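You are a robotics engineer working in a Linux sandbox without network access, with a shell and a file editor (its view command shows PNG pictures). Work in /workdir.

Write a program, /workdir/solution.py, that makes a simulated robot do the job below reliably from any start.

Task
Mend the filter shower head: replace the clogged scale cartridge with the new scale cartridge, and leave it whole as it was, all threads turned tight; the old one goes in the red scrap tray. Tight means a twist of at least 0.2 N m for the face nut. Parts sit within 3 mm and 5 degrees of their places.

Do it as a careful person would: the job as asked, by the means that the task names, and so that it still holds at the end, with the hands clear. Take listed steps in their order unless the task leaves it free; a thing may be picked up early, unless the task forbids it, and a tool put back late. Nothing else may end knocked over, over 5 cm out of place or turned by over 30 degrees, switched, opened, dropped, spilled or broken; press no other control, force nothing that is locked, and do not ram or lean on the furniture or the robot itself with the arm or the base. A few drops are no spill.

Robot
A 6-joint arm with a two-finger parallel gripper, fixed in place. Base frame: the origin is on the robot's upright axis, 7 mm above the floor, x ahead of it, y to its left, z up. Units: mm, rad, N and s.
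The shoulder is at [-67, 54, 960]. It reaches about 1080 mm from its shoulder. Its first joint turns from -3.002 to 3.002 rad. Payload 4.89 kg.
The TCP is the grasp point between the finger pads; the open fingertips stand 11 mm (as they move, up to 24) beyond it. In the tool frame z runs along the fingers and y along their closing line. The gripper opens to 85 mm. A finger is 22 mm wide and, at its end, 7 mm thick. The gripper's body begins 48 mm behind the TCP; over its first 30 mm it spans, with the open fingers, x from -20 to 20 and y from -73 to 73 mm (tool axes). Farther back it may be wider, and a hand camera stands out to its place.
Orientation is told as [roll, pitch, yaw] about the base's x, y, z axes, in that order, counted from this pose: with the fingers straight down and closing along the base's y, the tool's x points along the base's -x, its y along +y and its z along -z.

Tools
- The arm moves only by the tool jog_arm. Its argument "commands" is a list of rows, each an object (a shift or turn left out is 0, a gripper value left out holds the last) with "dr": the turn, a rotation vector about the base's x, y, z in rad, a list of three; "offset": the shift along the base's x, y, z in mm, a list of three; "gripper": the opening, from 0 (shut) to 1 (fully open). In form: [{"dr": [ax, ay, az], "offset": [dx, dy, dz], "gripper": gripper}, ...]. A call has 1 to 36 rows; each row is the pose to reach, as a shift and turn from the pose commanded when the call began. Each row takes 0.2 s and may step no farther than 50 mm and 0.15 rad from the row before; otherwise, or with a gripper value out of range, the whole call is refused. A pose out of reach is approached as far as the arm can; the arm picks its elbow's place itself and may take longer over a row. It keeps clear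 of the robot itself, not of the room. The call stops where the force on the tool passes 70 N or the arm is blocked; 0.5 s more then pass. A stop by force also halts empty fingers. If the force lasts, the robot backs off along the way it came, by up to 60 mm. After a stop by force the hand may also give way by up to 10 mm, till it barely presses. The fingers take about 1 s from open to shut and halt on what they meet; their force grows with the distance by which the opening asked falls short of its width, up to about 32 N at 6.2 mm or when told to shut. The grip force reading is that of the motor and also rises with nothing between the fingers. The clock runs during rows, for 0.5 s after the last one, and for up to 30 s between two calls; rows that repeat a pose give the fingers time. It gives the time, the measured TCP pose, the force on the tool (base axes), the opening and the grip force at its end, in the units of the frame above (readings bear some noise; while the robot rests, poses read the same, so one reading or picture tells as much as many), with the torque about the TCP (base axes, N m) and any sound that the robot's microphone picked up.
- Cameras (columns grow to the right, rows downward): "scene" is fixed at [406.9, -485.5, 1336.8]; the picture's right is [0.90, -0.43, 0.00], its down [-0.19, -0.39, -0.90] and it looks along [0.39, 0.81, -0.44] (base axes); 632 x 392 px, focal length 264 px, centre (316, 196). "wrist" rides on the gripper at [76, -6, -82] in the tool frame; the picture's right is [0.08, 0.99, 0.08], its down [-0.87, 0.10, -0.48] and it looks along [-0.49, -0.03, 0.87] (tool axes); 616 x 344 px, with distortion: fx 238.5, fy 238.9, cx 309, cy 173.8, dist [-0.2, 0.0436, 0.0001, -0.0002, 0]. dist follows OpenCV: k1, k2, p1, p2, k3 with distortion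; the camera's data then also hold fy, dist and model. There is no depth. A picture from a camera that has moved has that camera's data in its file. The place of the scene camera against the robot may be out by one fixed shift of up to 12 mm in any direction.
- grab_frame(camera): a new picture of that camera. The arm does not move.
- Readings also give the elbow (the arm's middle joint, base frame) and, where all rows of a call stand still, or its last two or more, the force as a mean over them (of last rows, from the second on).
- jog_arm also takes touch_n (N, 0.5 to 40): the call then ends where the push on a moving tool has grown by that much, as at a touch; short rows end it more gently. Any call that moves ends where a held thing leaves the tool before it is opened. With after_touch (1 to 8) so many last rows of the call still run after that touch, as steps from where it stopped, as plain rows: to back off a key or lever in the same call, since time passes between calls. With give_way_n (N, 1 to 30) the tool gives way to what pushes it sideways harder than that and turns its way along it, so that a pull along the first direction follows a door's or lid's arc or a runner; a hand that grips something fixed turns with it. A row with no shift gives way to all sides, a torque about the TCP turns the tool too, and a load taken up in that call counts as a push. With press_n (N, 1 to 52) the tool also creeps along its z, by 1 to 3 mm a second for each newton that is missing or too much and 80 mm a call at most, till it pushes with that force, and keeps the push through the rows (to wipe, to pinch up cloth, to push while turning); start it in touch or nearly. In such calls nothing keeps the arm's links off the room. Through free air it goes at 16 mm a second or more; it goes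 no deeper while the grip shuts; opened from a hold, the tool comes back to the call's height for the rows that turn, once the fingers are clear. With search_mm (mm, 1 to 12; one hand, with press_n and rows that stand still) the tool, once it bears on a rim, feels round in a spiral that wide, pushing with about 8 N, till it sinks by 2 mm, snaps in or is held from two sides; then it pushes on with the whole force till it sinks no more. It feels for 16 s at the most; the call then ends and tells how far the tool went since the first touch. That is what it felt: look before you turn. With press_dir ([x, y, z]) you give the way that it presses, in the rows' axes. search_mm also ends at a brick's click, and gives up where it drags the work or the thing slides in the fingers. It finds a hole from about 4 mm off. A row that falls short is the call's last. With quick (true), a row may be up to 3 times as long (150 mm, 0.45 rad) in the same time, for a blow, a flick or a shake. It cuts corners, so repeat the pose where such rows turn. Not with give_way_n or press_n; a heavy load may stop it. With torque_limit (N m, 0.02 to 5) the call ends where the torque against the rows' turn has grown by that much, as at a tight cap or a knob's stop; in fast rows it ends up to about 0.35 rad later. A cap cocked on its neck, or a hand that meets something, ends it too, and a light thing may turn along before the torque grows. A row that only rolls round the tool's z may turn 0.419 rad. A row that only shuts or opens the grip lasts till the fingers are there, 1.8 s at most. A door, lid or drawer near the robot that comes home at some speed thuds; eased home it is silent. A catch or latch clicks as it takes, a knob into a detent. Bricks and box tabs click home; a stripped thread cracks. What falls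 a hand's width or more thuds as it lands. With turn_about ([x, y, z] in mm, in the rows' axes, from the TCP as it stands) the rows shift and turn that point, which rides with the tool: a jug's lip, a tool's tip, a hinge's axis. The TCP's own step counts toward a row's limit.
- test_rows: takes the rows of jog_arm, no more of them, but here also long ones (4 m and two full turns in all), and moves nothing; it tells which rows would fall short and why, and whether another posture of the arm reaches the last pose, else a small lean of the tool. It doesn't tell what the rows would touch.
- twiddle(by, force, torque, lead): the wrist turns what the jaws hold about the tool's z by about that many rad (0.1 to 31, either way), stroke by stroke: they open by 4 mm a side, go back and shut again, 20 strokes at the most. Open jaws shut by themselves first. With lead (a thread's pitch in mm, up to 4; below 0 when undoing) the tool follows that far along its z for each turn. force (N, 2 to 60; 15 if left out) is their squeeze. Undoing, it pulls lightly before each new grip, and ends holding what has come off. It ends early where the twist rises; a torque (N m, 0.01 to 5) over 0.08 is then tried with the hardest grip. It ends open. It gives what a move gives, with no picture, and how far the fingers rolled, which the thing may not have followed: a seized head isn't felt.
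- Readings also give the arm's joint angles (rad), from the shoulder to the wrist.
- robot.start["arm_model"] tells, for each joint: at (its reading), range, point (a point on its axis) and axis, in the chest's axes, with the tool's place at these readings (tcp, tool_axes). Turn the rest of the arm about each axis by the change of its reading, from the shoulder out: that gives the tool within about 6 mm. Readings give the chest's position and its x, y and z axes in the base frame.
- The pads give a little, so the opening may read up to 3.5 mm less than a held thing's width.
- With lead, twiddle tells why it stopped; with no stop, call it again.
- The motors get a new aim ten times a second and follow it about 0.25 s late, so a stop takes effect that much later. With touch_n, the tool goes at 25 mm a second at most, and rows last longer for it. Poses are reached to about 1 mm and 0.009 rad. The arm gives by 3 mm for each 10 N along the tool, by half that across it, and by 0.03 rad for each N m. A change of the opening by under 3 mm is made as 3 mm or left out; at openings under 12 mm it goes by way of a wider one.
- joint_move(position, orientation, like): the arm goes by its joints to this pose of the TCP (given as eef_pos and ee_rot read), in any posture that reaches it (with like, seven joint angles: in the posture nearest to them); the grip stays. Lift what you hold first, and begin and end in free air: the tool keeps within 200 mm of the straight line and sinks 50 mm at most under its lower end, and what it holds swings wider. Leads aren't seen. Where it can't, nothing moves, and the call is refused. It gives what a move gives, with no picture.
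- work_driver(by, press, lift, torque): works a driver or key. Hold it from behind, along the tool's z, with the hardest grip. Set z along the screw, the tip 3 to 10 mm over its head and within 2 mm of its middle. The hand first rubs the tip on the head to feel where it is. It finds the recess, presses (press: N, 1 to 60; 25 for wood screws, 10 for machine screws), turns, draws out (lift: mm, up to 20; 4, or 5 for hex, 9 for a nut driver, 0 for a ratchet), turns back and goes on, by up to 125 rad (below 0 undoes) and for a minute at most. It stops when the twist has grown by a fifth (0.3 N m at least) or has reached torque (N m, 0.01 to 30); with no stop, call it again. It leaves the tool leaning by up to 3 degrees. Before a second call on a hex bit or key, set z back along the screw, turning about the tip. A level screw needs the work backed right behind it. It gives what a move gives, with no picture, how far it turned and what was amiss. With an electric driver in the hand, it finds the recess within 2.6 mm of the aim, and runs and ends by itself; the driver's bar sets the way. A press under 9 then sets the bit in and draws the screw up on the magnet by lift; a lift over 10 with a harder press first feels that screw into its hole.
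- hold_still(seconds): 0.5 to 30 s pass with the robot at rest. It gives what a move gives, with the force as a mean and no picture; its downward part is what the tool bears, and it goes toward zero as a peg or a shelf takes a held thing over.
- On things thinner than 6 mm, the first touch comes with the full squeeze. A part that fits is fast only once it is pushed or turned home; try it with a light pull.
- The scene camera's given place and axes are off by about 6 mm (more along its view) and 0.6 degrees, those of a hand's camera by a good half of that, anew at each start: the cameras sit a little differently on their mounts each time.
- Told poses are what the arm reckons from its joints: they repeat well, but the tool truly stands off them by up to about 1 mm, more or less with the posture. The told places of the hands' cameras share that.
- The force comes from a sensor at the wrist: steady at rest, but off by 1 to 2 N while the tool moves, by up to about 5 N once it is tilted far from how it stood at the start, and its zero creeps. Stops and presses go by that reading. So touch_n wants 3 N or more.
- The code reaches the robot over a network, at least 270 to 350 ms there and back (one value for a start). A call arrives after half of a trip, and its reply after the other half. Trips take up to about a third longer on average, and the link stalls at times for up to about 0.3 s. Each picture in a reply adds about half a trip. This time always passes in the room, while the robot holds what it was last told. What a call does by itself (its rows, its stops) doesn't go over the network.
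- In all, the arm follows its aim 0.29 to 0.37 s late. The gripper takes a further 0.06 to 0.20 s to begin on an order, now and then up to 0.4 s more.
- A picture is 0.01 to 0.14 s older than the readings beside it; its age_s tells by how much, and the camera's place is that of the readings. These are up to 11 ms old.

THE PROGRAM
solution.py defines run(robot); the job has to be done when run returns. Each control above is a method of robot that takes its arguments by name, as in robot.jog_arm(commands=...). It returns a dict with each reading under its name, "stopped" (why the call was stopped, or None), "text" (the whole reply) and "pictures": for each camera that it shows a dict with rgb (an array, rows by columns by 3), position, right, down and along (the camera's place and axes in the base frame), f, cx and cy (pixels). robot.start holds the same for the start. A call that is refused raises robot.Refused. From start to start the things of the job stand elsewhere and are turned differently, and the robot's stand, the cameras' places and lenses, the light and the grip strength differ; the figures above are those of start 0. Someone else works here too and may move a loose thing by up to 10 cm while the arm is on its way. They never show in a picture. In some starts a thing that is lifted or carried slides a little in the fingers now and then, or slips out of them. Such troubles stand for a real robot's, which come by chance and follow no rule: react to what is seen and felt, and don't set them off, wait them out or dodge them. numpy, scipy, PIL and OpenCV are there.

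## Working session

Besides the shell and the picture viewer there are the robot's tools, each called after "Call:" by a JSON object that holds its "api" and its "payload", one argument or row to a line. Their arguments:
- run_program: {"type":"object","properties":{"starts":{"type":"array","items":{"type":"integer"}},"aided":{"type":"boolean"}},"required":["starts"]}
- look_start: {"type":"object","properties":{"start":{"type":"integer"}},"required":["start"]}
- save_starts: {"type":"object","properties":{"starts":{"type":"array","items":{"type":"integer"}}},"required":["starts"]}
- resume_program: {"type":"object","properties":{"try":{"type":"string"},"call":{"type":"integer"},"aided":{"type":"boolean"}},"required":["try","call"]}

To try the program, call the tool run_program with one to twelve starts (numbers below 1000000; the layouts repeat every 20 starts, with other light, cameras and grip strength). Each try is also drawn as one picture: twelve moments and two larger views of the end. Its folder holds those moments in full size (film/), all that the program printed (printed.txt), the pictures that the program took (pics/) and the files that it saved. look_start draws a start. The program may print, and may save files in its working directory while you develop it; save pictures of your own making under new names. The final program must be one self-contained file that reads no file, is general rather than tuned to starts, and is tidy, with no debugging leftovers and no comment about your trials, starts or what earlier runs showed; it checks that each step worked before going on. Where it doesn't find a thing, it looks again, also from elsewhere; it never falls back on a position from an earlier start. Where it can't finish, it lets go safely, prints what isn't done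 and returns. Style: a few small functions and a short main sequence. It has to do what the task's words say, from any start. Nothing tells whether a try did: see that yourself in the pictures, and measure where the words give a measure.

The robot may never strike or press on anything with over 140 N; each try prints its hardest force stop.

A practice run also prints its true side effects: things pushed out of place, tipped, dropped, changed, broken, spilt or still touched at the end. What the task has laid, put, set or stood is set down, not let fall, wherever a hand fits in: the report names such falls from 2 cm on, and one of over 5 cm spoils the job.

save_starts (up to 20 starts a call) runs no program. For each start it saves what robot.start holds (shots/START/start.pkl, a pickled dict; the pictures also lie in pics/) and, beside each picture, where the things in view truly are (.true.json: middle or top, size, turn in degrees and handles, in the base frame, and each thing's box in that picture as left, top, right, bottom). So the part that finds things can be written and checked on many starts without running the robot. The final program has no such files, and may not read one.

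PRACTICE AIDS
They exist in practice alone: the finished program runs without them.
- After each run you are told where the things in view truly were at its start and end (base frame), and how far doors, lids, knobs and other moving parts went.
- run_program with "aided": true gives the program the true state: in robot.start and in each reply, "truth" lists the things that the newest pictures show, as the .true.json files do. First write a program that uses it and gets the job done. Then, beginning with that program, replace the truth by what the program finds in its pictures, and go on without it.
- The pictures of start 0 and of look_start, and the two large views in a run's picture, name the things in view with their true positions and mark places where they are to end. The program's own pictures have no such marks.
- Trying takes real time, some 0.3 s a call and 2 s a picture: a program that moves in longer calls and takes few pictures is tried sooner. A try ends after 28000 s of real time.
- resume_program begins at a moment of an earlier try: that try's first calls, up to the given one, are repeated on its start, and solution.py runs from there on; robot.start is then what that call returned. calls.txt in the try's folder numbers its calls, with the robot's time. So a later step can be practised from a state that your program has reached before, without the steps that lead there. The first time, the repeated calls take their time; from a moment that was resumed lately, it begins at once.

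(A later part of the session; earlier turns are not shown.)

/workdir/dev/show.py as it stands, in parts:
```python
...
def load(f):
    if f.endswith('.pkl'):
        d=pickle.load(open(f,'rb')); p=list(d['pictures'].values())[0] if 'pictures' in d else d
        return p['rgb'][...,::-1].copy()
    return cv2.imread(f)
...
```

View /workdir/dev/v1.png

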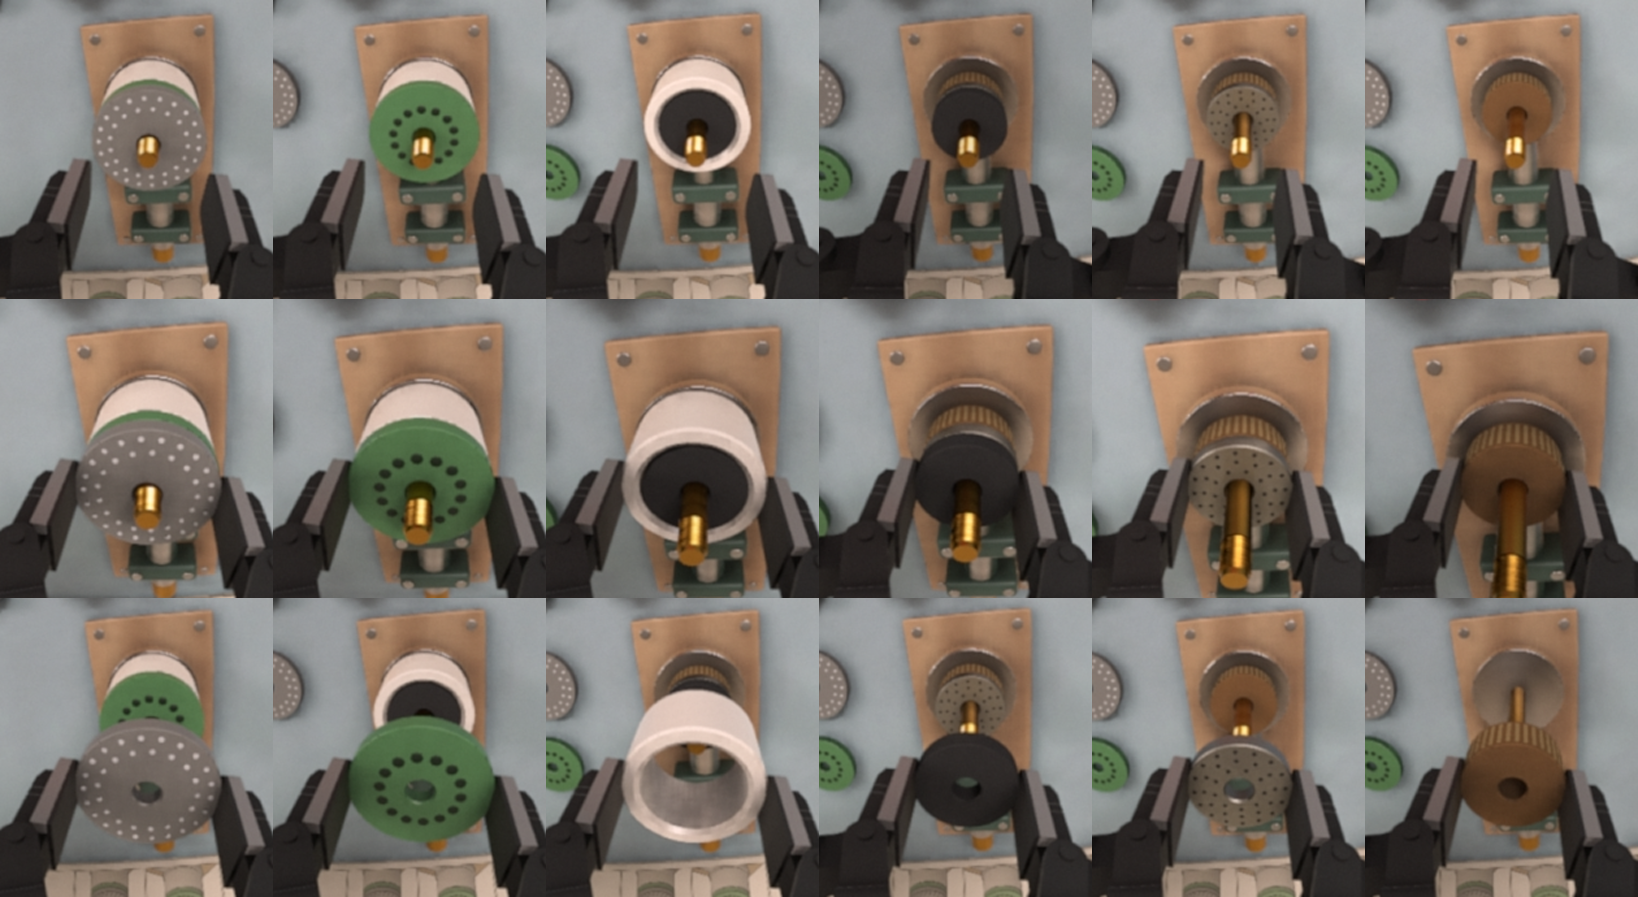

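View /workdir/dev/v2.png

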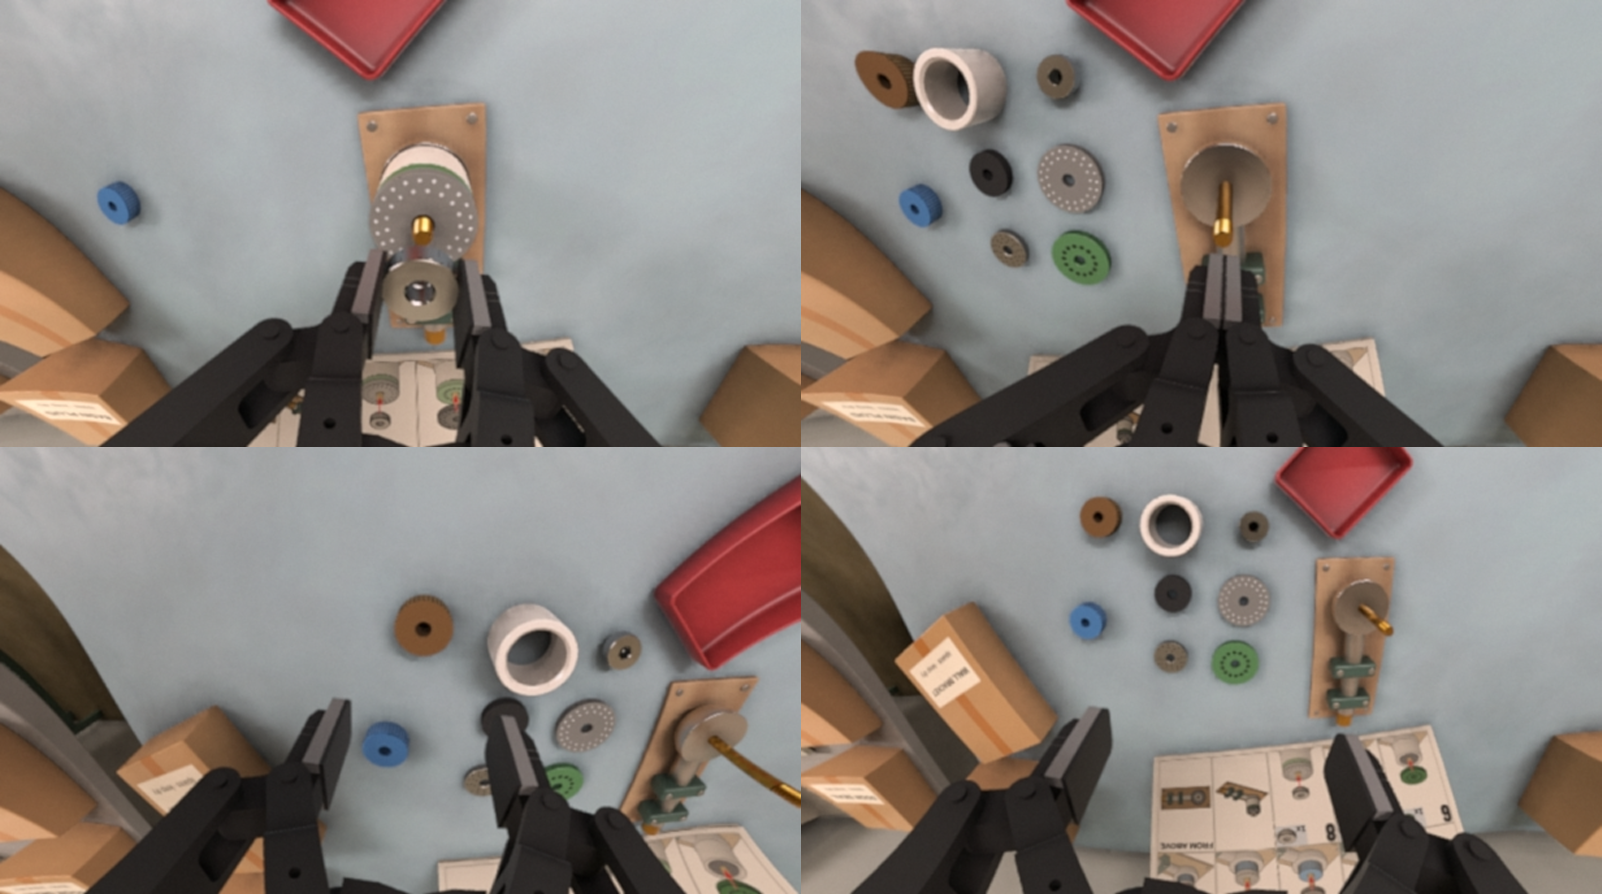

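Call:
{"api": "save_starts", "payload": {
  "starts": [100,121,142,163,184,205,226,247,268,289,310,331,352,373,394,415,436,457,478,499]
}}

```text
shots/100: start.pkl, pics/000_scene.true.json, pics/000_wrist.true.json
shots/121: start.pkl, pics/000_scene.true.json, pics/000_wrist.true.json
shots/142: start.pkl, pics/000_scene.true.json, pics/000_wrist.true.json
shots/163: start.pkl, pics/000_scene.true.json, pics/000_wrist.true.json
shots/184: start.pkl, pics/000_scene.true.json, pics/000_wrist.true.json
shots/205: start.pkl, pics/000_scene.true.json, pics/000_wrist.true.json
shots/226: start.pkl, pics/000_scene.true.json, pics/000_wrist.true.json
shots/247: start.pkl, pics/000_scene.true.json, pics/000_wrist.true.json
shots/268: start.pkl, pics/000_scene.true.json, pics/000_wrist.true.json
shots/289: start.pkl, pics/000_scene.true.json, pics/000_wrist.true.json
shots/310: start.pkl, pics/000_scene.true.json, pics/000_wrist.true.json
shots/331: start.pkl, pics/000_scene.true.json, pics/000_wrist.true.json
shots/352: start.pkl, pics/000_scene.true.json, pics/000_wrist.true.json
shots/373: start.pkl, pics/000_scene.true.json, pics/000_wrist.true.json
shots/394: start.pkl, pics/000_scene.true.json, pics/000_wrist.true.json
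shots/415: start.pkl, pics/000_scene.true.json, pics/000_wrist.true.json
shots/436: start.pkl, pics/000_scene.true.json, pics/000_wrist.true.json
shots/457: start.pkl, pics/000_scene.true.json, pics/000_wrist.true.json
shots/478: start.pkl, pics/000_scene.true.json, pics/000_wrist.true.json
shots/499: start.pkl, pics/000_scene.true.json, pics/000_wrist.true.json
```

```bash
cd /workdir; python3 - <<'EOF'
import json,pickle,os,numpy as np,cv2
from scipy.spatial.transform import Rotation as Rot
S={}; ims=[]; C=[];A=[];F=[];Rr=[]
for i in sorted(map(int,os.listdir('shots'))):
    d=pickle.load(open(f'shots/{i}/start.pkl','rb'))
    T={}
    for c in ['scene','wrist']:
        for t in json.load(open(f'shots/{i}/pics/000_{c}.true.json'))['things']: T[t['name']]=t
    for n,t in T.items(): S.setdefault(n,set()).add(tuple(t['size']))
    w=d['pictures']['wrist']; R=Rot.from_euler('xyz',d['ee_rot']).inv()
    C.append(R.apply(w['position']-d['eef_pos'])); A.append(R.apply(w['along'])); Rr.append(R.apply(w['right'])); F.append([w['f'],*w['dist'][:2],*w['rgb'].shape[:2]])
    if i>=100: print(i,i%20,T['new scale cartridge']['centre'],T['new scale cartridge']['tilt'],T['face nut']['centre'],T['red scrap tray']['top'],w['model'])
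    s=d['pictures']['scene']; b=T['filter barrel']; a=np.radians(b['yaw'])
    P=np.array(b['centre'])+[290*np.cos(a),290*np.sin(a)-40,90]-s['position']
    u=s['cx']+s['f']*(P@s['right'])/(P@s['along']); v=s['cy']+s['f']*(P@s['down'])/(P@s['along']); k=int(s['f']*230/(P@s['along']))
    ims.append(cv2.resize(cv2.getRectSubPix(s['rgb'][...,::-1].copy(),(2*k,int(1.5*k)),(u,v)),(200,150),interpolation=cv2.INTER_CUBIC))
print(S)
np.set_printoptions(precision=3,suppress=True)
for X in (C,A,Rr,F): print(np.min(X,0),np.max(X,0))
cv2.imwrite('dev/v1.png',np.vstack([np.hstack(ims[i:i+8]) for i in range(0,40,8)]))
EOF
```

```text
100 0 [680.0, 188.0, 742.0] 0 [626.0, 495.0, 825.0] [492.0, 450.0, 737.0] radial
121 1 [716.0, 215.0, 740.0] 0 [806.0, 179.0, 821.0] [698.0, -63.0, 735.0] radial
142 2 [558.0, 277.0, 744.0] 0 [612.0, 421.0, 826.0] [741.0, 251.0, 739.0] radial
163 3 [463.0, 473.0, 745.0] 0 [623.0, 479.0, 827.0] [715.0, 209.0, 740.0] radial
184 4 [709.0, -57.0, 752.0] 0 [880.0, 52.0, 834.0] [824.0, -145.0, 746.0] radial
205 5 [854.0, 105.0, 746.0] 0 [920.0, 179.0, 827.0] [956.0, -33.0, 741.0] radial
226 6 [739.0, 13.0, 755.0] 0 [776.0, 87.0, 836.0] [764.0, -139.0, 750.0] radial
247 7 [786.0, 212.0, 742.0] 0 [706.0, 106.0, 824.0] [678.0, -188.0, 737.0] radial
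268 8 [921.0, 240.0, 749.0] 0 [872.0, 131.0, 831.0] [840.0, -97.0, 744.0] radial
289 9 [659.0, 213.0, 756.0] 0 [695.0, 323.0, 837.0] [667.0, 111.0, 751.0] radial
310 10 [721.0, 537.0, 748.0] 0 [781.0, 400.0, 829.0] [825.0, 210.0, 743.0] radial
331 11 [574.0, 336.0, 748.0] 0 [721.0, 407.0, 831.0] [706.0, 235.0, 742.0] radial
352 12 [656.0, 252.0, 757.0] 0 [722.0, 408.0, 837.0] [761.0, 223.0, 751.0] radial
373 13 [778.0, 81.0, 755.0] 0 [770.0, 243.0, 839.0] [584.0, 205.0, 750.0] radial
394 14 [642.0, 149.0, 748.0] 0 [695.0, 307.0, 829.0] [748.0, 45.0, 743.0] radial
415 15 [743.0, 372.0, 741.0] 0 [852.0, 354.0, 824.0] [851.0, 149.0, 736.0] radial
436 16 [701.0, 87.0, 758.0] 0 [831.0, 331.0, 842.0] [915.0, 146.0, 753.0] radial
457 17 [736.0, 229.0, 749.0] 0 [753.0, 370.0, 832.0] [788.0, 123.0, 744.0] radial
478 18 [875.0, 391.0, 741.0] 0 [713.0, 517.0, 823.0] [630.0, 298.0, 736.0] radial
499 19 [752.0, 63.0, 746.0] 0 [898.0, 101.0, 829.0] [881.0, -31.0, 740.0] radial
{'new scale cartridge': {(42.0, 42.0, 18.0)}, 'filter barrel': {(58.0, 58.0, 36.0)}, 'swirl disc': {(58.0, 58.0, 8.0)}, 'spray plate': {(58.0, 58.0, 8.0)}, 'face nut': {(30.0, 30.0, 15.0)}, 'red scrap tray': {(98.0, 78.0)}, 'scrap tray': {(110.0, 90.0, 25.0)}, 'wall bracket pack': {(150.0, 210.0, 60.0)}}
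[-84.6    -5.652  78.583] [-74.357   6.7    85.459]
[ 0.352 -0.07  -0.935] [ 0.505  0.067 -0.862]
[-0.107  0.994 -0.09 ] [0.104 1.    0.075]
[222.1    -0.2     0.024 344.    616.   ] [329.2    -0.158   0.071 344.    616.   ]
```

View /workdir/dev/v1.png

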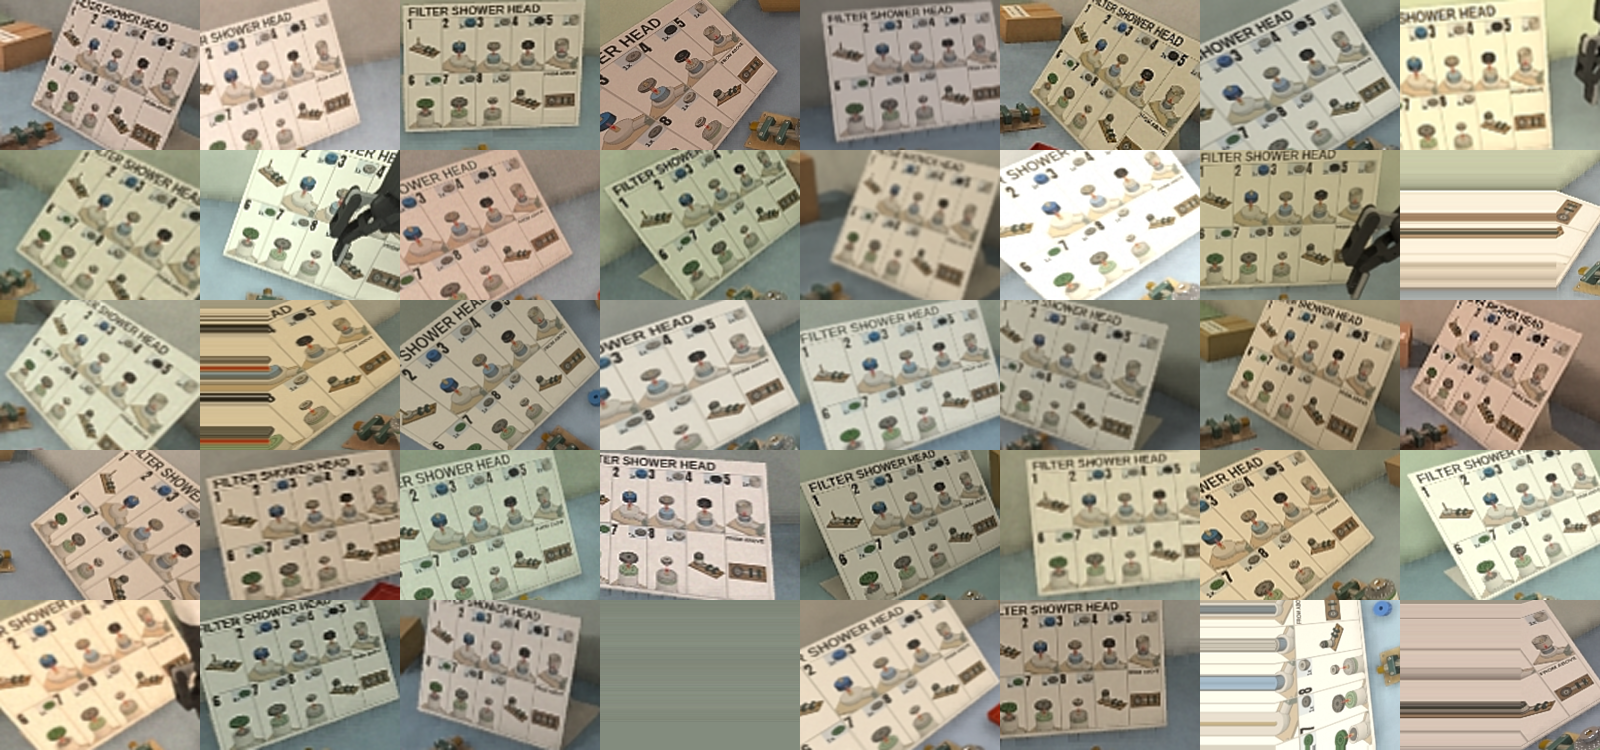

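```bash
cd /workdir; cat > dev/spy.py <<'EOF'

# ---- development logger (not part of the final program) ----
import pickle as _pk, sys as _sys
class _Spy:
    def __init__(s, r):
        s._r=r; s.start=r.start; s.Refused=r.Refused; s._last=r.start; s._n=0; s._f=open('log.txt','w')
    def __getattr__(s,name):
        fn=getattr(s._r,name)
        def call(**kw):
            r=fn(**kw); s._n+=1
            f=_sys._getframe(1); st=[]; part=''
            while f and f.f_code.co_name not in('run',):
                st.append(f.f_code.co_name); p=f.f_locals.get('part')
                if p is not None and not part: part=getattr(p,'name','')
                f=f.f_back
            tag='<'.join(st[1:4])+':'+part.replace(' ','_')
            if name=='grab_frame':
                _pk.dump(dict(pic=list(r['pictures'].values())[0],truth=r.get('truth'),tag=tag,state={k:v for k,v in s._last.items() if k not in('pictures','truth')}),open(f's{s._n:03d}.pkl','wb'))
                t=[(x.get('centre'),x.get('tilt')) for x in r.get('truth') or [] if x['name']==part]
                print(s._n,tag,'PIC',*t,file=s._f,flush=True)
            elif 'eef_pos' in r:
                s._last=r
                ex={k:v for k,v in r.items() if k not in('stopped','text','clock','eef_pos','ee_rot','wrist_force','mean force','ft_torque','finger_gap','grasp_force','joint angles','elbow','chest position','chest axes','truth','pictures',"joints allow a turn about the tool's z of")}
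                print(s._n,tag,name[:3],r['clock'],r['eef_pos'],r['ee_rot'],'F',r.get('mean force',r['wrist_force']),'Tz',r['ft_torque'][2],'g',r['finger_gap'],r['grasp_force'],(r['stopped'] or '').replace('the force on the tool changed by as much as was asked','TOUCH').split('; the commanded')[0],ex or '',file=s._f,flush=True)
            return r
        return call
_run=run
def run(robot):
    global print
    spy=_Spy(robot)
    import builtins
    def print(*a,**k):
        builtins.print(*a,**k)
        if 'file' not in k: builtins.print('##',*a,file=spy._f,flush=True)
    _run(spy)
EOF
cat > dev/aided.py <<'EOF'
import numpy as np, cv2
from collections import namedtuple
from scipy.spatial.transform import Rotation
Part=namedtuple('Part','name radius height seat')
NUT=Part('face nut',15,15,82.5); PLATE=Part('spray plate',29,8,74.5); SWIRL=Part('swirl disc',29,8,66.5); BARREL=Part('filter barrel',29,36.5,30)
CARBON=Part('carbon block',21,10,56); SIEVE=Part('steel sieve',21,8,48); OLD=Part('clogged scale cartridge',21,18,30); NEW=Part('new scale cartridge',21,18,30)
def tip(g): return np.interp(g,[0,20,30,36,42,50,58,66,75,85],[24,24.1,23.5,23,22.2,20.9,19.3,17.3,14.7,10.8])
class Arm:
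    def __init__(self, robot):
        self.robot=robot; self.note(robot.start); self.aim,self.aim_rot=self.pos,self.rot; self.T={}
    def note(self,reply):
        self.reply=reply; self.pos=np.array(reply['eef_pos'],float); self.rot=Rotation.from_euler('xyz',reply['ee_rot']); self.gap=reply['finger_gap']
        j=reply['joint angles']; y=reply['ee_rot'][2]; self.yaw=y+2*np.pi*round((j[0]-j[-1]-y)/(2*np.pi))
    def move(self,xy=None,z=None,yaw=None,gap=None,step=40,rest=0,**opt):
        goal=np.array([*(self.aim[:2] if xy is None else xy[:2]),self.aim[2] if z is None else z],float)
        if yaw is not None and abs(yaw-self.yaw)>3: self.move(yaw=(yaw+self.yaw)/2)
        rot=self.aim_rot if yaw is None else Rotation.from_euler('z',yaw)
        d=goal-self.aim; w=(rot*self.aim_rot.inv()).as_rotvec()
        n=int(min(36-rest,max(1,np.ceil(np.linalg.norm(d)/step),np.ceil(np.linalg.norm(w)/0.14))))
        rows=[dict(offset=(d*i/n).tolist(),dr=(w*i/n).tolist()) for i in [*range(1,n+1),*[n]*rest]]
        if gap is not None:
            for r in rows: r['gripper']=min(1,gap/85)
        self.note(self.robot.jog_arm(commands=rows,**opt))
        if self.reply['stopped'] or 'press_n' in opt: self.aim,self.aim_rot=self.pos,self.rot
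        else: self.aim,self.aim_rot=goal,rot
        return self.reply['stopped']
    def twiddle(self,**k):
        self.note(self.robot.twiddle(**k)); self.aim,self.aim_rot=self.pos,self.rot; return self.reply['stopped']
    def look(self):
        r=self.robot.grab_frame(camera='wrist'); self.now={t['name']:t for t in r['truth']}; self.T.update(self.now); return self.now
    def at(self,n): t=self.T[n]; return np.array(t.get('centre',t.get('top')))
def run(robot):
    a=Arm(robot)
    a.move(z=1150)
    for xy in [(450,500),(450,200),(450,-100),(680,-100),(680,200),(680,500)]:
        a.move(xy,1150,0); a.look()
    H=a.at('filter barrel')[:2]; Z=a.T['filter barrel']['foot_top_z'][0]-30
    a.move(H,Z+220,0); a.look()
    for y in(-1.5,1.5,0): a.move(H,Z+135,y); a.look()
    a.move(gap=42,rest=2); a.move(H,Z+95,0,step=3,touch_n=4); Z=a.pos[2]-tip(a.gap)-82.5; print('table',Z)
    spots=[]
    cand=[H+[dx,dy] for dx in range(-150,70,10) for dy in range(-300,301,10) if abs(dy)>=125]
    for c in sorted(cand,key=lambda c:np.linalg.norm(c-H)):
        if np.linalg.norm(c-a.at('red scrap tray')[:2])>135 and np.linalg.norm(c-[60,0])<830 and all(np.linalg.norm(c-s)>95 for s in spots+[a.at(NEW.name)[:2]]): spots.append(c)
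    def depth(part): return min(part.height-1.5,22)
    def gz(part,foot): return foot+part.height-depth(part)+tip(2*part.radius-1)
    def held(part): return a.gap>2*part.radius-5
    def yaw_for(p):
        d=p[:2]-H
        if np.linalg.norm(d)>125: return 0
        return (np.arctan2(-d[1],-d[0])+np.pi-.4)%(2*np.pi)-np.pi+.4
    def pick(part):
        for k in range(4):
            p=a.at(part.name); a.move(z=max(a.pos[2],Z+140),gap=85); a.move(p,Z+140,yaw_for(p))
            if part.name not in a.look():
                a.move(p-[100,0,0],Z+350,0); a.look(); continue
            p=a.at(part.name); y=yaw_for(p)
            if a.T[part.name]['tilt'] not in(0,1,2,178,179,180): print('TILTED',a.T[part.name]); 
            foot=a.T[part.name]['foot_top_z'][0]; foot=Z if abs(foot-Z)<2 else foot
            a.move(p,gz(part,foot)+depth(part)+15,y,gap=2*part.radius+18); a.look()
            if np.linalg.norm(a.at(part.name)-p)>2: print('MOVED',part.name,p,a.at(part.name)); continue
            a.move(p,gz(part,foot),y,step=5,touch_n=5)
            a.move(gap=0); a.move(z=a.aim[2]+25,step=10); a.look()
            if held(part): return
            print('MISSED',part.name)
        raise RuntimeError('pick')
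    def down(part,xy,foot):
        a.move(xy,None,0); a.look()
        if not held(part): print('LOST',part.name); return False
        a.move(xy,gz(part,foot)+12,0); a.move(xy,gz(part,foot)-4,0,step=2,touch_n=4)
        a.move(gap=2*part.radius+14); a.move(z=Z+140); a.look(); return True
    a.move(H,gz(NUT,Z+85.5),0)
    for k in range(8):
        if a.twiddle(by=-31,force=25,lead=-1.5): break
    for part,s in zip([NUT,PLATE,SWIRL,BARREL,CARBON,SIEVE,OLD],spots+[None]):
        if part is not NUT:
            a.move(H,Z+140,0,gap=2*part.radius+14); a.look(); a.move(H,gz(part,Z+part.seat),0,step=15); a.move(gap=0)
        a.move(H,gz(part,Z+110),step=10); a.look()
        if part is OLD: a.move(a.at('red scrap tray')); a.look(); s=a.at('red scrap tray')
        while not down(part,s,Z+4*(part is OLD)):
            a.move(z=Z+300); a.look(); pick(part); a.move(z=gz(part,Z+110))
    for part in [NEW,SIEVE,CARBON,BARREL,SWIRL,PLATE,NUT]:
        for k in range(3):
            pick(part); a.move(z=gz(part,Z+110)); a.move(H,None,0); a.look()
            if held(part): break
            print('LOST',part.name); a.move(z=Z+300); a.look()
        off=a.at(part.name)[:2]-a.pos[:2]; off=off*(np.linalg.norm(off)>1.2); print(part.name,off)
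        z=gz(part,Z+part.seat)
        a.move(H-off,z-3,0,step=3,touch_n=5)
        for k in range(2):
            if a.pos[2]>z+(2 if part is not NUT else 11):
                print('STUCK',part.name,a.pos[2]-z); a.look()
                a.move(rest=3,press_n=8,search_mm=4)
                a.move(None,z-3,0,step=3,touch_n=5)
        print('seated',part.name,a.pos[2]-z); a.look()
        if part is NUT:
            for k in range(8):
                st=a.twiddle(by=31,force=25,lead=1.5,torque=0.35); a.look()
                if st: break
            a.move(gap=0)
            a.move(yaw=a.yaw-0.1,rest=2,torque_limit=0.3); a.look()
        a.move(gap=2*part.radius+14); a.move(z=Z+140); a.look()
    a.move(H,Z+140,0,gap=85); a.look()
EOF
cat dev/aided.py dev/spy.py > solution.py
```

```text
(no output)
```

Call:
{"api": "run_program", "payload": {
  "starts": [1,6],
  "aided": true
}}

```text
start 1: the program ran to its end; ended at 767 s after 250 calls; force stops 0; side effects: none; picture: runs/007_start1/film.png
truly, at the start (base frame, mm): new scale cartridge middle [715.0, 215.0, 740.0], turned 129.0 degrees; filter barrel middle [806.0, 180.0, 779.0], turned -6.0 degrees; swirl disc middle [806.0, 180.0, 802.0], turned -6.0 degrees; spray plate middle [806.0, 180.0, 810.0], turned -6.0 degrees; face nut middle [806.0, 180.0, 821.0], turned -6.0 degrees; red scrap tray top [698.0, -63.0, 735.0], turned 155.0 degrees; scrap tray middle [698.0, -63.0, 744.0], turned 155.0 degrees
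truly, at the end (base frame, mm): filter barrel middle [806.0, 180.0, 779.0], turned -3.0 degrees; swirl disc middle [806.0, 180.0, 801.0], turned -8.0 degrees; spray plate middle [806.0, 180.0, 809.0], turned -6.0 degrees; face nut middle [806.0, 180.0, 821.0], turned -53.0 degrees; clogged scale cartridge middle [698.0, -63.0, 744.0], turned -9.0 degrees; red scrap tray top [698.0, -63.0, 735.0], turned 155.0 degrees; leaflet middle [1084.0, 188.0, 864.0], turned -82.0 degrees; scrap tray middle [698.0, -63.0, 744.0], turned 155.0 degrees
table 731.4
new scale cartridge [ 0. -0.]
seated new scale cartridge -0.03333333333330302
steel sieve [0. 0.]
seated steel sieve -0.13333333333332575
carbon block [-0.  0.]
STUCK carbon block 25.76666666666665
seated carbon block -0.2333333333333485
filter barrel [0. 0.]
seated filter barrel 0.8000000000000682
swirl disc [ 0. -0.]
seated swirl disc 0.0
spray plate [-0.  0.]
seated spray plate 0.10000000000002274
face nut [0. 0.]
seated face nut 8.6400000000001

start 6: the program ran to its end; ended at 763 s after 252 calls; force stops 0; side effects: none; picture: runs/007_start6/film.png
truly, at the start (base frame, mm): new scale cartridge middle [739.0, 13.0, 755.0], turned -14.0 degrees; filter barrel middle [776.0, 87.0, 794.0], turned -14.0 degrees; swirl disc middle [776.0, 87.0, 817.0], turned -14.0 degrees; spray plate middle [776.0, 87.0, 825.0], turned -14.0 degrees; face nut middle [776.0, 87.0, 836.0], turned 99.0 degrees; red scrap tray top [764.0, -139.0, 750.0], turned -80.0 degrees; wall bracket pack middle [703.0, -408.0, 851.0], turned -59.0 degrees; scrap tray middle [764.0, -139.0, 759.0], turned -80.0 degrees
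truly, at the end (base frame, mm): filter barrel middle [776.0, 88.0, 794.0], turned -15.0 degrees; swirl disc middle [777.0, 87.0, 817.0], turned -15.0 degrees; spray plate middle [776.0, 87.0, 825.0], turned -15.0 degrees; face nut middle [776.0, 87.0, 836.0], turned -63.0 degrees; clogged scale cartridge middle [764.0, -139.0, 759.0], turned -14.0 degrees; red scrap tray top [764.0, -139.0, 750.0], turned -80.0 degrees; scrap tray middle [764.0, -139.0, 759.0], turned -80.0 degrees; leaflet middle [1063.0, 42.0, 879.0], turned -108.0 degrees
table 745.94875
new scale cartridge [ 0. -0.]
STUCK new scale cartridge 65.11791666666659
seated new scale cartridge -0.2820833333333894
steel sieve [-0. -0.]
STUCK steel sieve 48.11791666666659
seated steel sieve 0.21791666666661058
carbon block [-0.  0.]
seated carbon block -0.38208333333341216
filter barrel [0. 0.]
seated filter barrel 0.15125000000000455
swirl disc [ 0. -0.]
seated swirl disc -0.24874999999997272
spray plate [-0. -0.]
seated spray plate 0.2512500000000273
face nut [0. 0.]
seated face nut 8.491250000000036
```

```bash
cd /workdir; for s in 1 6; do grep -e twi runs/007_start$s/log.txt; grep -B2 -A4 STUCK runs/007_start$s/log.txt; tail -8 runs/007_start$s/log.txt | head -3; grep -B3 -A1 'seated filter' runs/007_start$s/log.txt;  grep 'down:filter' runs/007_start$s/log.txt | tail -4; done | cut -c1-330
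```

```text
26 : twi 121.1 [806.0, 179.7, 846.1] [0.009, -0.007, 2.611] F [-0.66, 0.25, -0.41] Tz -0.01 g 44.4 0.1  {'fingers rolled': -15.184, 'strokes': 6}
27 : twi 188.5 [806.1, 179.2, 850.4] [0.0, -0.008, 2.786] F [-0.5, 0.47, -1.33] Tz 0.0 g 44.0 0.2  {'fingers rolled': -12.741, 'strokes': 5}
28 : twi 251.9 [805.9, 179.2, 858.9] [0.005, 0.0, 2.784] F [-0.6, 0.2, -1.0] Tz 0.0 g 29.2 59.3 it has come off its thread and is still held {'fingers rolled': -12.566, 'strokes': 5}
237 : twi 650.9 [806.1, 180.0, 844.1] [0.007, -0.007, -2.609] F [-0.44, -0.61, -1.16] Tz -0.02 g 42.8 0.1  {'fingers rolled': 18.326, 'strokes': 7}
239 : twi 719.5 [806.4, 179.5, 842.6] [-0.005, 0.0, -2.599] F [0.1, -0.02, -0.85] Tz 0.0 g 42.8 0.0  {'fingers rolled': 15.708, 'strokes': 6}
241 : twi 757.8 [806.6, 179.7, 841.8] [0.009, 0.014, 0.394] F [-0.37, 0.28, -1.27] Tz -0.01 g 44.0 0.0 the twist at the wrist rose to the torque asked for {'fingers rolled': 3.962, 'strokes': 4}
## carbon block [-0.  0.]
164 : jog 466.6 [805.9, 179.9, 837.0] [0.004, 0.002, -0.002] F [-0.5, -1.1, -1.9] Tz -0.01 g 41.6 56.3 stopped in row 12: TOUCH {'stopped in row 12': "the force on the tool changed by as much as was asked; the commanded pose now lies on the row's line, as far along as the tool got"}
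## STUCK carbon block 25.76666666666665
165 : PIC
166 : jog 481.1 [805.9, 179.5, 811.1] [0.0, -0.008, 0.003] F [-0.67, -1.62, 5.21] Tz -0.01 g 41.6 55.8 stopped in row 4: it sank and bears again, or is held from two sides {'the tool went since the first touch': [0.1, -0.4, 0.0], 'stopped in row 4': 'it sank and bears again, or is held from two sides; the commanded pose is now t
167 : jog 482.5 [806.0, 179.5, 811.0] [0.002, -0.005, 0.004] F [-1.0, -0.1, -1.0] Tz -0.01 g 41.6 55.7 stopped in row 1: TOUCH {'stopped in row 1': "the force on the tool changed by as much as was asked; the commanded pose now lies on the row's line, as far along as the tool got"}
## seated carbon block -0.2333333333333485
243 : jog 760.2 [806.6, 179.7, 841.9] [0.009, 0.014, 0.394] F [-0.37, 0.23, -1.09] Tz 0.1 g 28.8 58.6  
244 : jog 761.4 [806.5, 179.7, 841.8] [0.005, 0.01, 0.37] F [-0.7, -0.3, -0.6] Tz -0.43 g 28.8 59.0 stopped in row 2: the torque grew by the amount asked {'stopped in row 2': 'the torque grew by the amount asked; the commanded pose is now the measured one'}
245 : PIC
183 : PIC
## filter barrel [0. 0.]
184 : jog 510.6 [806.6, 180.3, 796.2] [0.0, -0.005, 0.002] F [-0.5, -0.6, 0.0] Tz 0.0 g 56.8 52.8 stopped in row 28: TOUCH {'stopped in row 28': "the force on the tool changed by as much as was asked; the commanded pose now lies on the row's line, as far along as the tool got"}
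## seated filter barrel 0.8000000000000682
185 : PIC
73 down:filter_barrel jog 321.2 [866.4, -30.0, 765.8] [0.002, 0.003, 0.003] F [-0.9, 0.2, -0.8] Tz 0.0 g 57.6 56.5 stopped in row 8: TOUCH {'stopped in row 8': "the force on the tool changed by as much as was asked; the commanded pose now lies on the row's line, as far along as the tool got"}
74 down:filter_barrel jog 322.7 [866.4, -30.0, 765.8] [0.002, 0.003, 0.003] F [-0.9, 0.37, -0.81] Tz 0.0 g 72.4 0.1  
75 down:filter_barrel jog 324.3 [865.9, -30.0, 871.2] [0.002, 0.003, 0.003] F [-0.3, -0.3, -0.4] Tz -0.01 g 72.4 0.1  
76 down:filter_barrel PIC ([866.0, -30.0, 749.0], 0)
25 : twi 120.8 [776.4, 87.4, 860.8] [0.013, -0.002, 2.611] F [-0.17, -0.16, -0.04] Tz -0.04 g 44.1 0.1  {'fingers rolled': -15.184, 'strokes': 6}
26 : twi 187.6 [775.8, 87.5, 864.7] [-0.004, 0.002, 2.615] F [0.03, -0.18, -0.29] Tz 0.0 g 44.1 0.0  {'fingers rolled': -12.566, 'strokes': 5}
27 : twi 235.7 [776.2, 87.9, 871.8] [0.003, -0.009, 2.611] F [-0.3, 0.2, -0.5] Tz -0.03 g 28.8 53.7 it has come off its thread and is still held {'fingers rolled': -9.425, 'strokes': 4}
239 : twi 648.3 [776.1, 87.2, 859.1] [-0.012, 0.005, -2.785] F [-0.27, -0.01, 0.4] Tz -0.03 g 42.9 0.0  {'fingers rolled': 18.5, 'strokes': 7}
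241 : twi 716.1 [775.9, 87.5, 855.9] [-0.004, 0.005, -2.782] F [-0.51, -0.1, 0.09] Tz -0.05 g 42.9 0.1  {'fingers rolled': 15.708, 'strokes': 6}
243 : twi 753.1 [776.1, 87.5, 855.8] [0.004, -0.004, 0.239] F [-0.12, 0.46, -0.13] Tz -0.05 g 44.1 0.0 the twist at the wrist rose to the torque asked for {'fingers rolled': 3.159, 'strokes': 4}
## new scale cartridge [ 0. -0.]
129 : jog 396.1 [776.2, 86.5, 864.9] [0.004, 0.002, -0.001] F [0.0, 0.0, -0.8] Tz -0.01 g 40.8 53.5 stopped in row 7: TOUCH {'stopped in row 7': "the force on the tool changed by as much as was asked; the commanded pose now lies on the row's line, as far along as the tool got"}
## STUCK new scale cartridge 65.11791666666659
130 : PIC
131 : jog 418.1 [775.7, 88.0, 799.5] [0.002, -0.004, -0.024] F [0.44, 0.79, 5.64] Tz -0.05 g 40.8 53.8  {'the tool went since the first touch': [-0.3, 1.1, -0.1]}
132 : jog 419.3 [775.6, 88.1, 799.5] [0.002, -0.004, -0.023] F [1.1, -3.1, -0.6] Tz -0.02 g 40.8 54.3 stopped in row 1: TOUCH {'stopped in row 1': "the force on the tool changed by as much as was asked; the commanded pose now lies on the row's line, as far along as the tool got"}
## seated new scale cartridge -0.2820833333333894
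--
## steel sieve [-0. -0.]
149 : jog 443.8 [775.4, 88.7, 865.9] [0.005, 0.0, -0.003] F [0.7, -1.1, 0.7] Tz -0.05 g 40.5 51.4 stopped in row 7: TOUCH {'stopped in row 7': "the force on the tool changed by as much as was asked; the commanded pose now lies on the row's line, as far along as the tool got"}
## STUCK steel sieve 48.11791666666659
150 : PIC
151 : jog 449.9 [776.6, 87.8, 818.0] [0.007, 0.003, -0.004] F [0.52, -1.41, 2.25] Tz -0.03 g 40.5 51.8 stopped in row 4: it sank and bears again, or is held from two sides {'the tool went since the first touch': [0.4, -0.2, -34.1], 'stopped in row 4': 'it sank and bears again, or is held from two sides; the commanded pose is now
152 : jog 451.4 [776.6, 87.8, 818.0] [0.007, 0.002, -0.004] F [0.1, 0.0, 0.5] Tz -0.01 g 40.5 51.8 stopped in row 2: TOUCH {'stopped in row 2': "the force on the tool changed by as much as was asked; the commanded pose now lies on the row's line, as far along as the tool got"}
## seated steel sieve 0.21791666666661058
245 : jog 755.5 [776.1, 87.5, 855.9] [0.004, -0.004, 0.237] F [-0.12, 0.49, 0.1] Tz -0.18 g 29.1 53.7  
246 : jog 756.8 [776.1, 87.5, 855.8] [0.003, -0.003, 0.202] F [-0.5, 0.6, -0.3] Tz -0.39 g 28.8 53.9 stopped in row 2: the torque grew by the amount asked {'stopped in row 2': 'the torque grew by the amount asked; the commanded pose is now the measured one'}
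247 : PIC
185 : PIC
## filter barrel [0. 0.]
186 : jog 506.3 [775.5, 87.9, 810.1] [0.0, 0.0, 0.002] F [0.2, -0.3, 0.4] Tz -0.05 g 56.1 52.2 stopped in row 28: TOUCH {'stopped in row 28': "the force on the tool changed by as much as was asked; the commanded pose now lies on the row's line, as far along as the tool got"}
## seated filter barrel 0.15125000000000455
187 : PIC
72 down:filter_barrel jog 309.1 [735.9, 307.3, 780.5] [0.0, 0.002, -0.002] F [-0.2, 0.5, 0.1] Tz -0.02 g 56.1 52.4 stopped in row 8: TOUCH {'stopped in row 8': "the force on the tool changed by as much as was asked; the commanded pose now lies on the row's line, as far along as the tool got"}
73 down:filter_barrel jog 310.7 [735.9, 307.3, 780.5] [0.002, 0.002, -0.002] F [-0.24, 0.55, 0.02] Tz 0.0 g 72.0 0.0  
74 down:filter_barrel jog 312.3 [735.9, 307.5, 886.3] [0.002, 0.0, -0.002] F [0.4, 0.1, 0.0] Tz -0.03 g 72.0 0.0  
75 down:filter_barrel PIC ([737.0, 307.0, 764.0], 0)
```

```bash
cd /workdir; sed -i "s/ex={k:v for k,v in r.items() if k not in/ex={k:v for k,v in r.items() if not k.startswith('stopped') and k not in/" dev/spy.py; sed -i "s/; print(part.name,off)//; s/print('seated',part.name,a.pos\[2\]-z); //; s/; print('table',Z)//" dev/aided.py; cat dev/aided.py dev/spy.py > solution.py
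```

```text
(no output)
```

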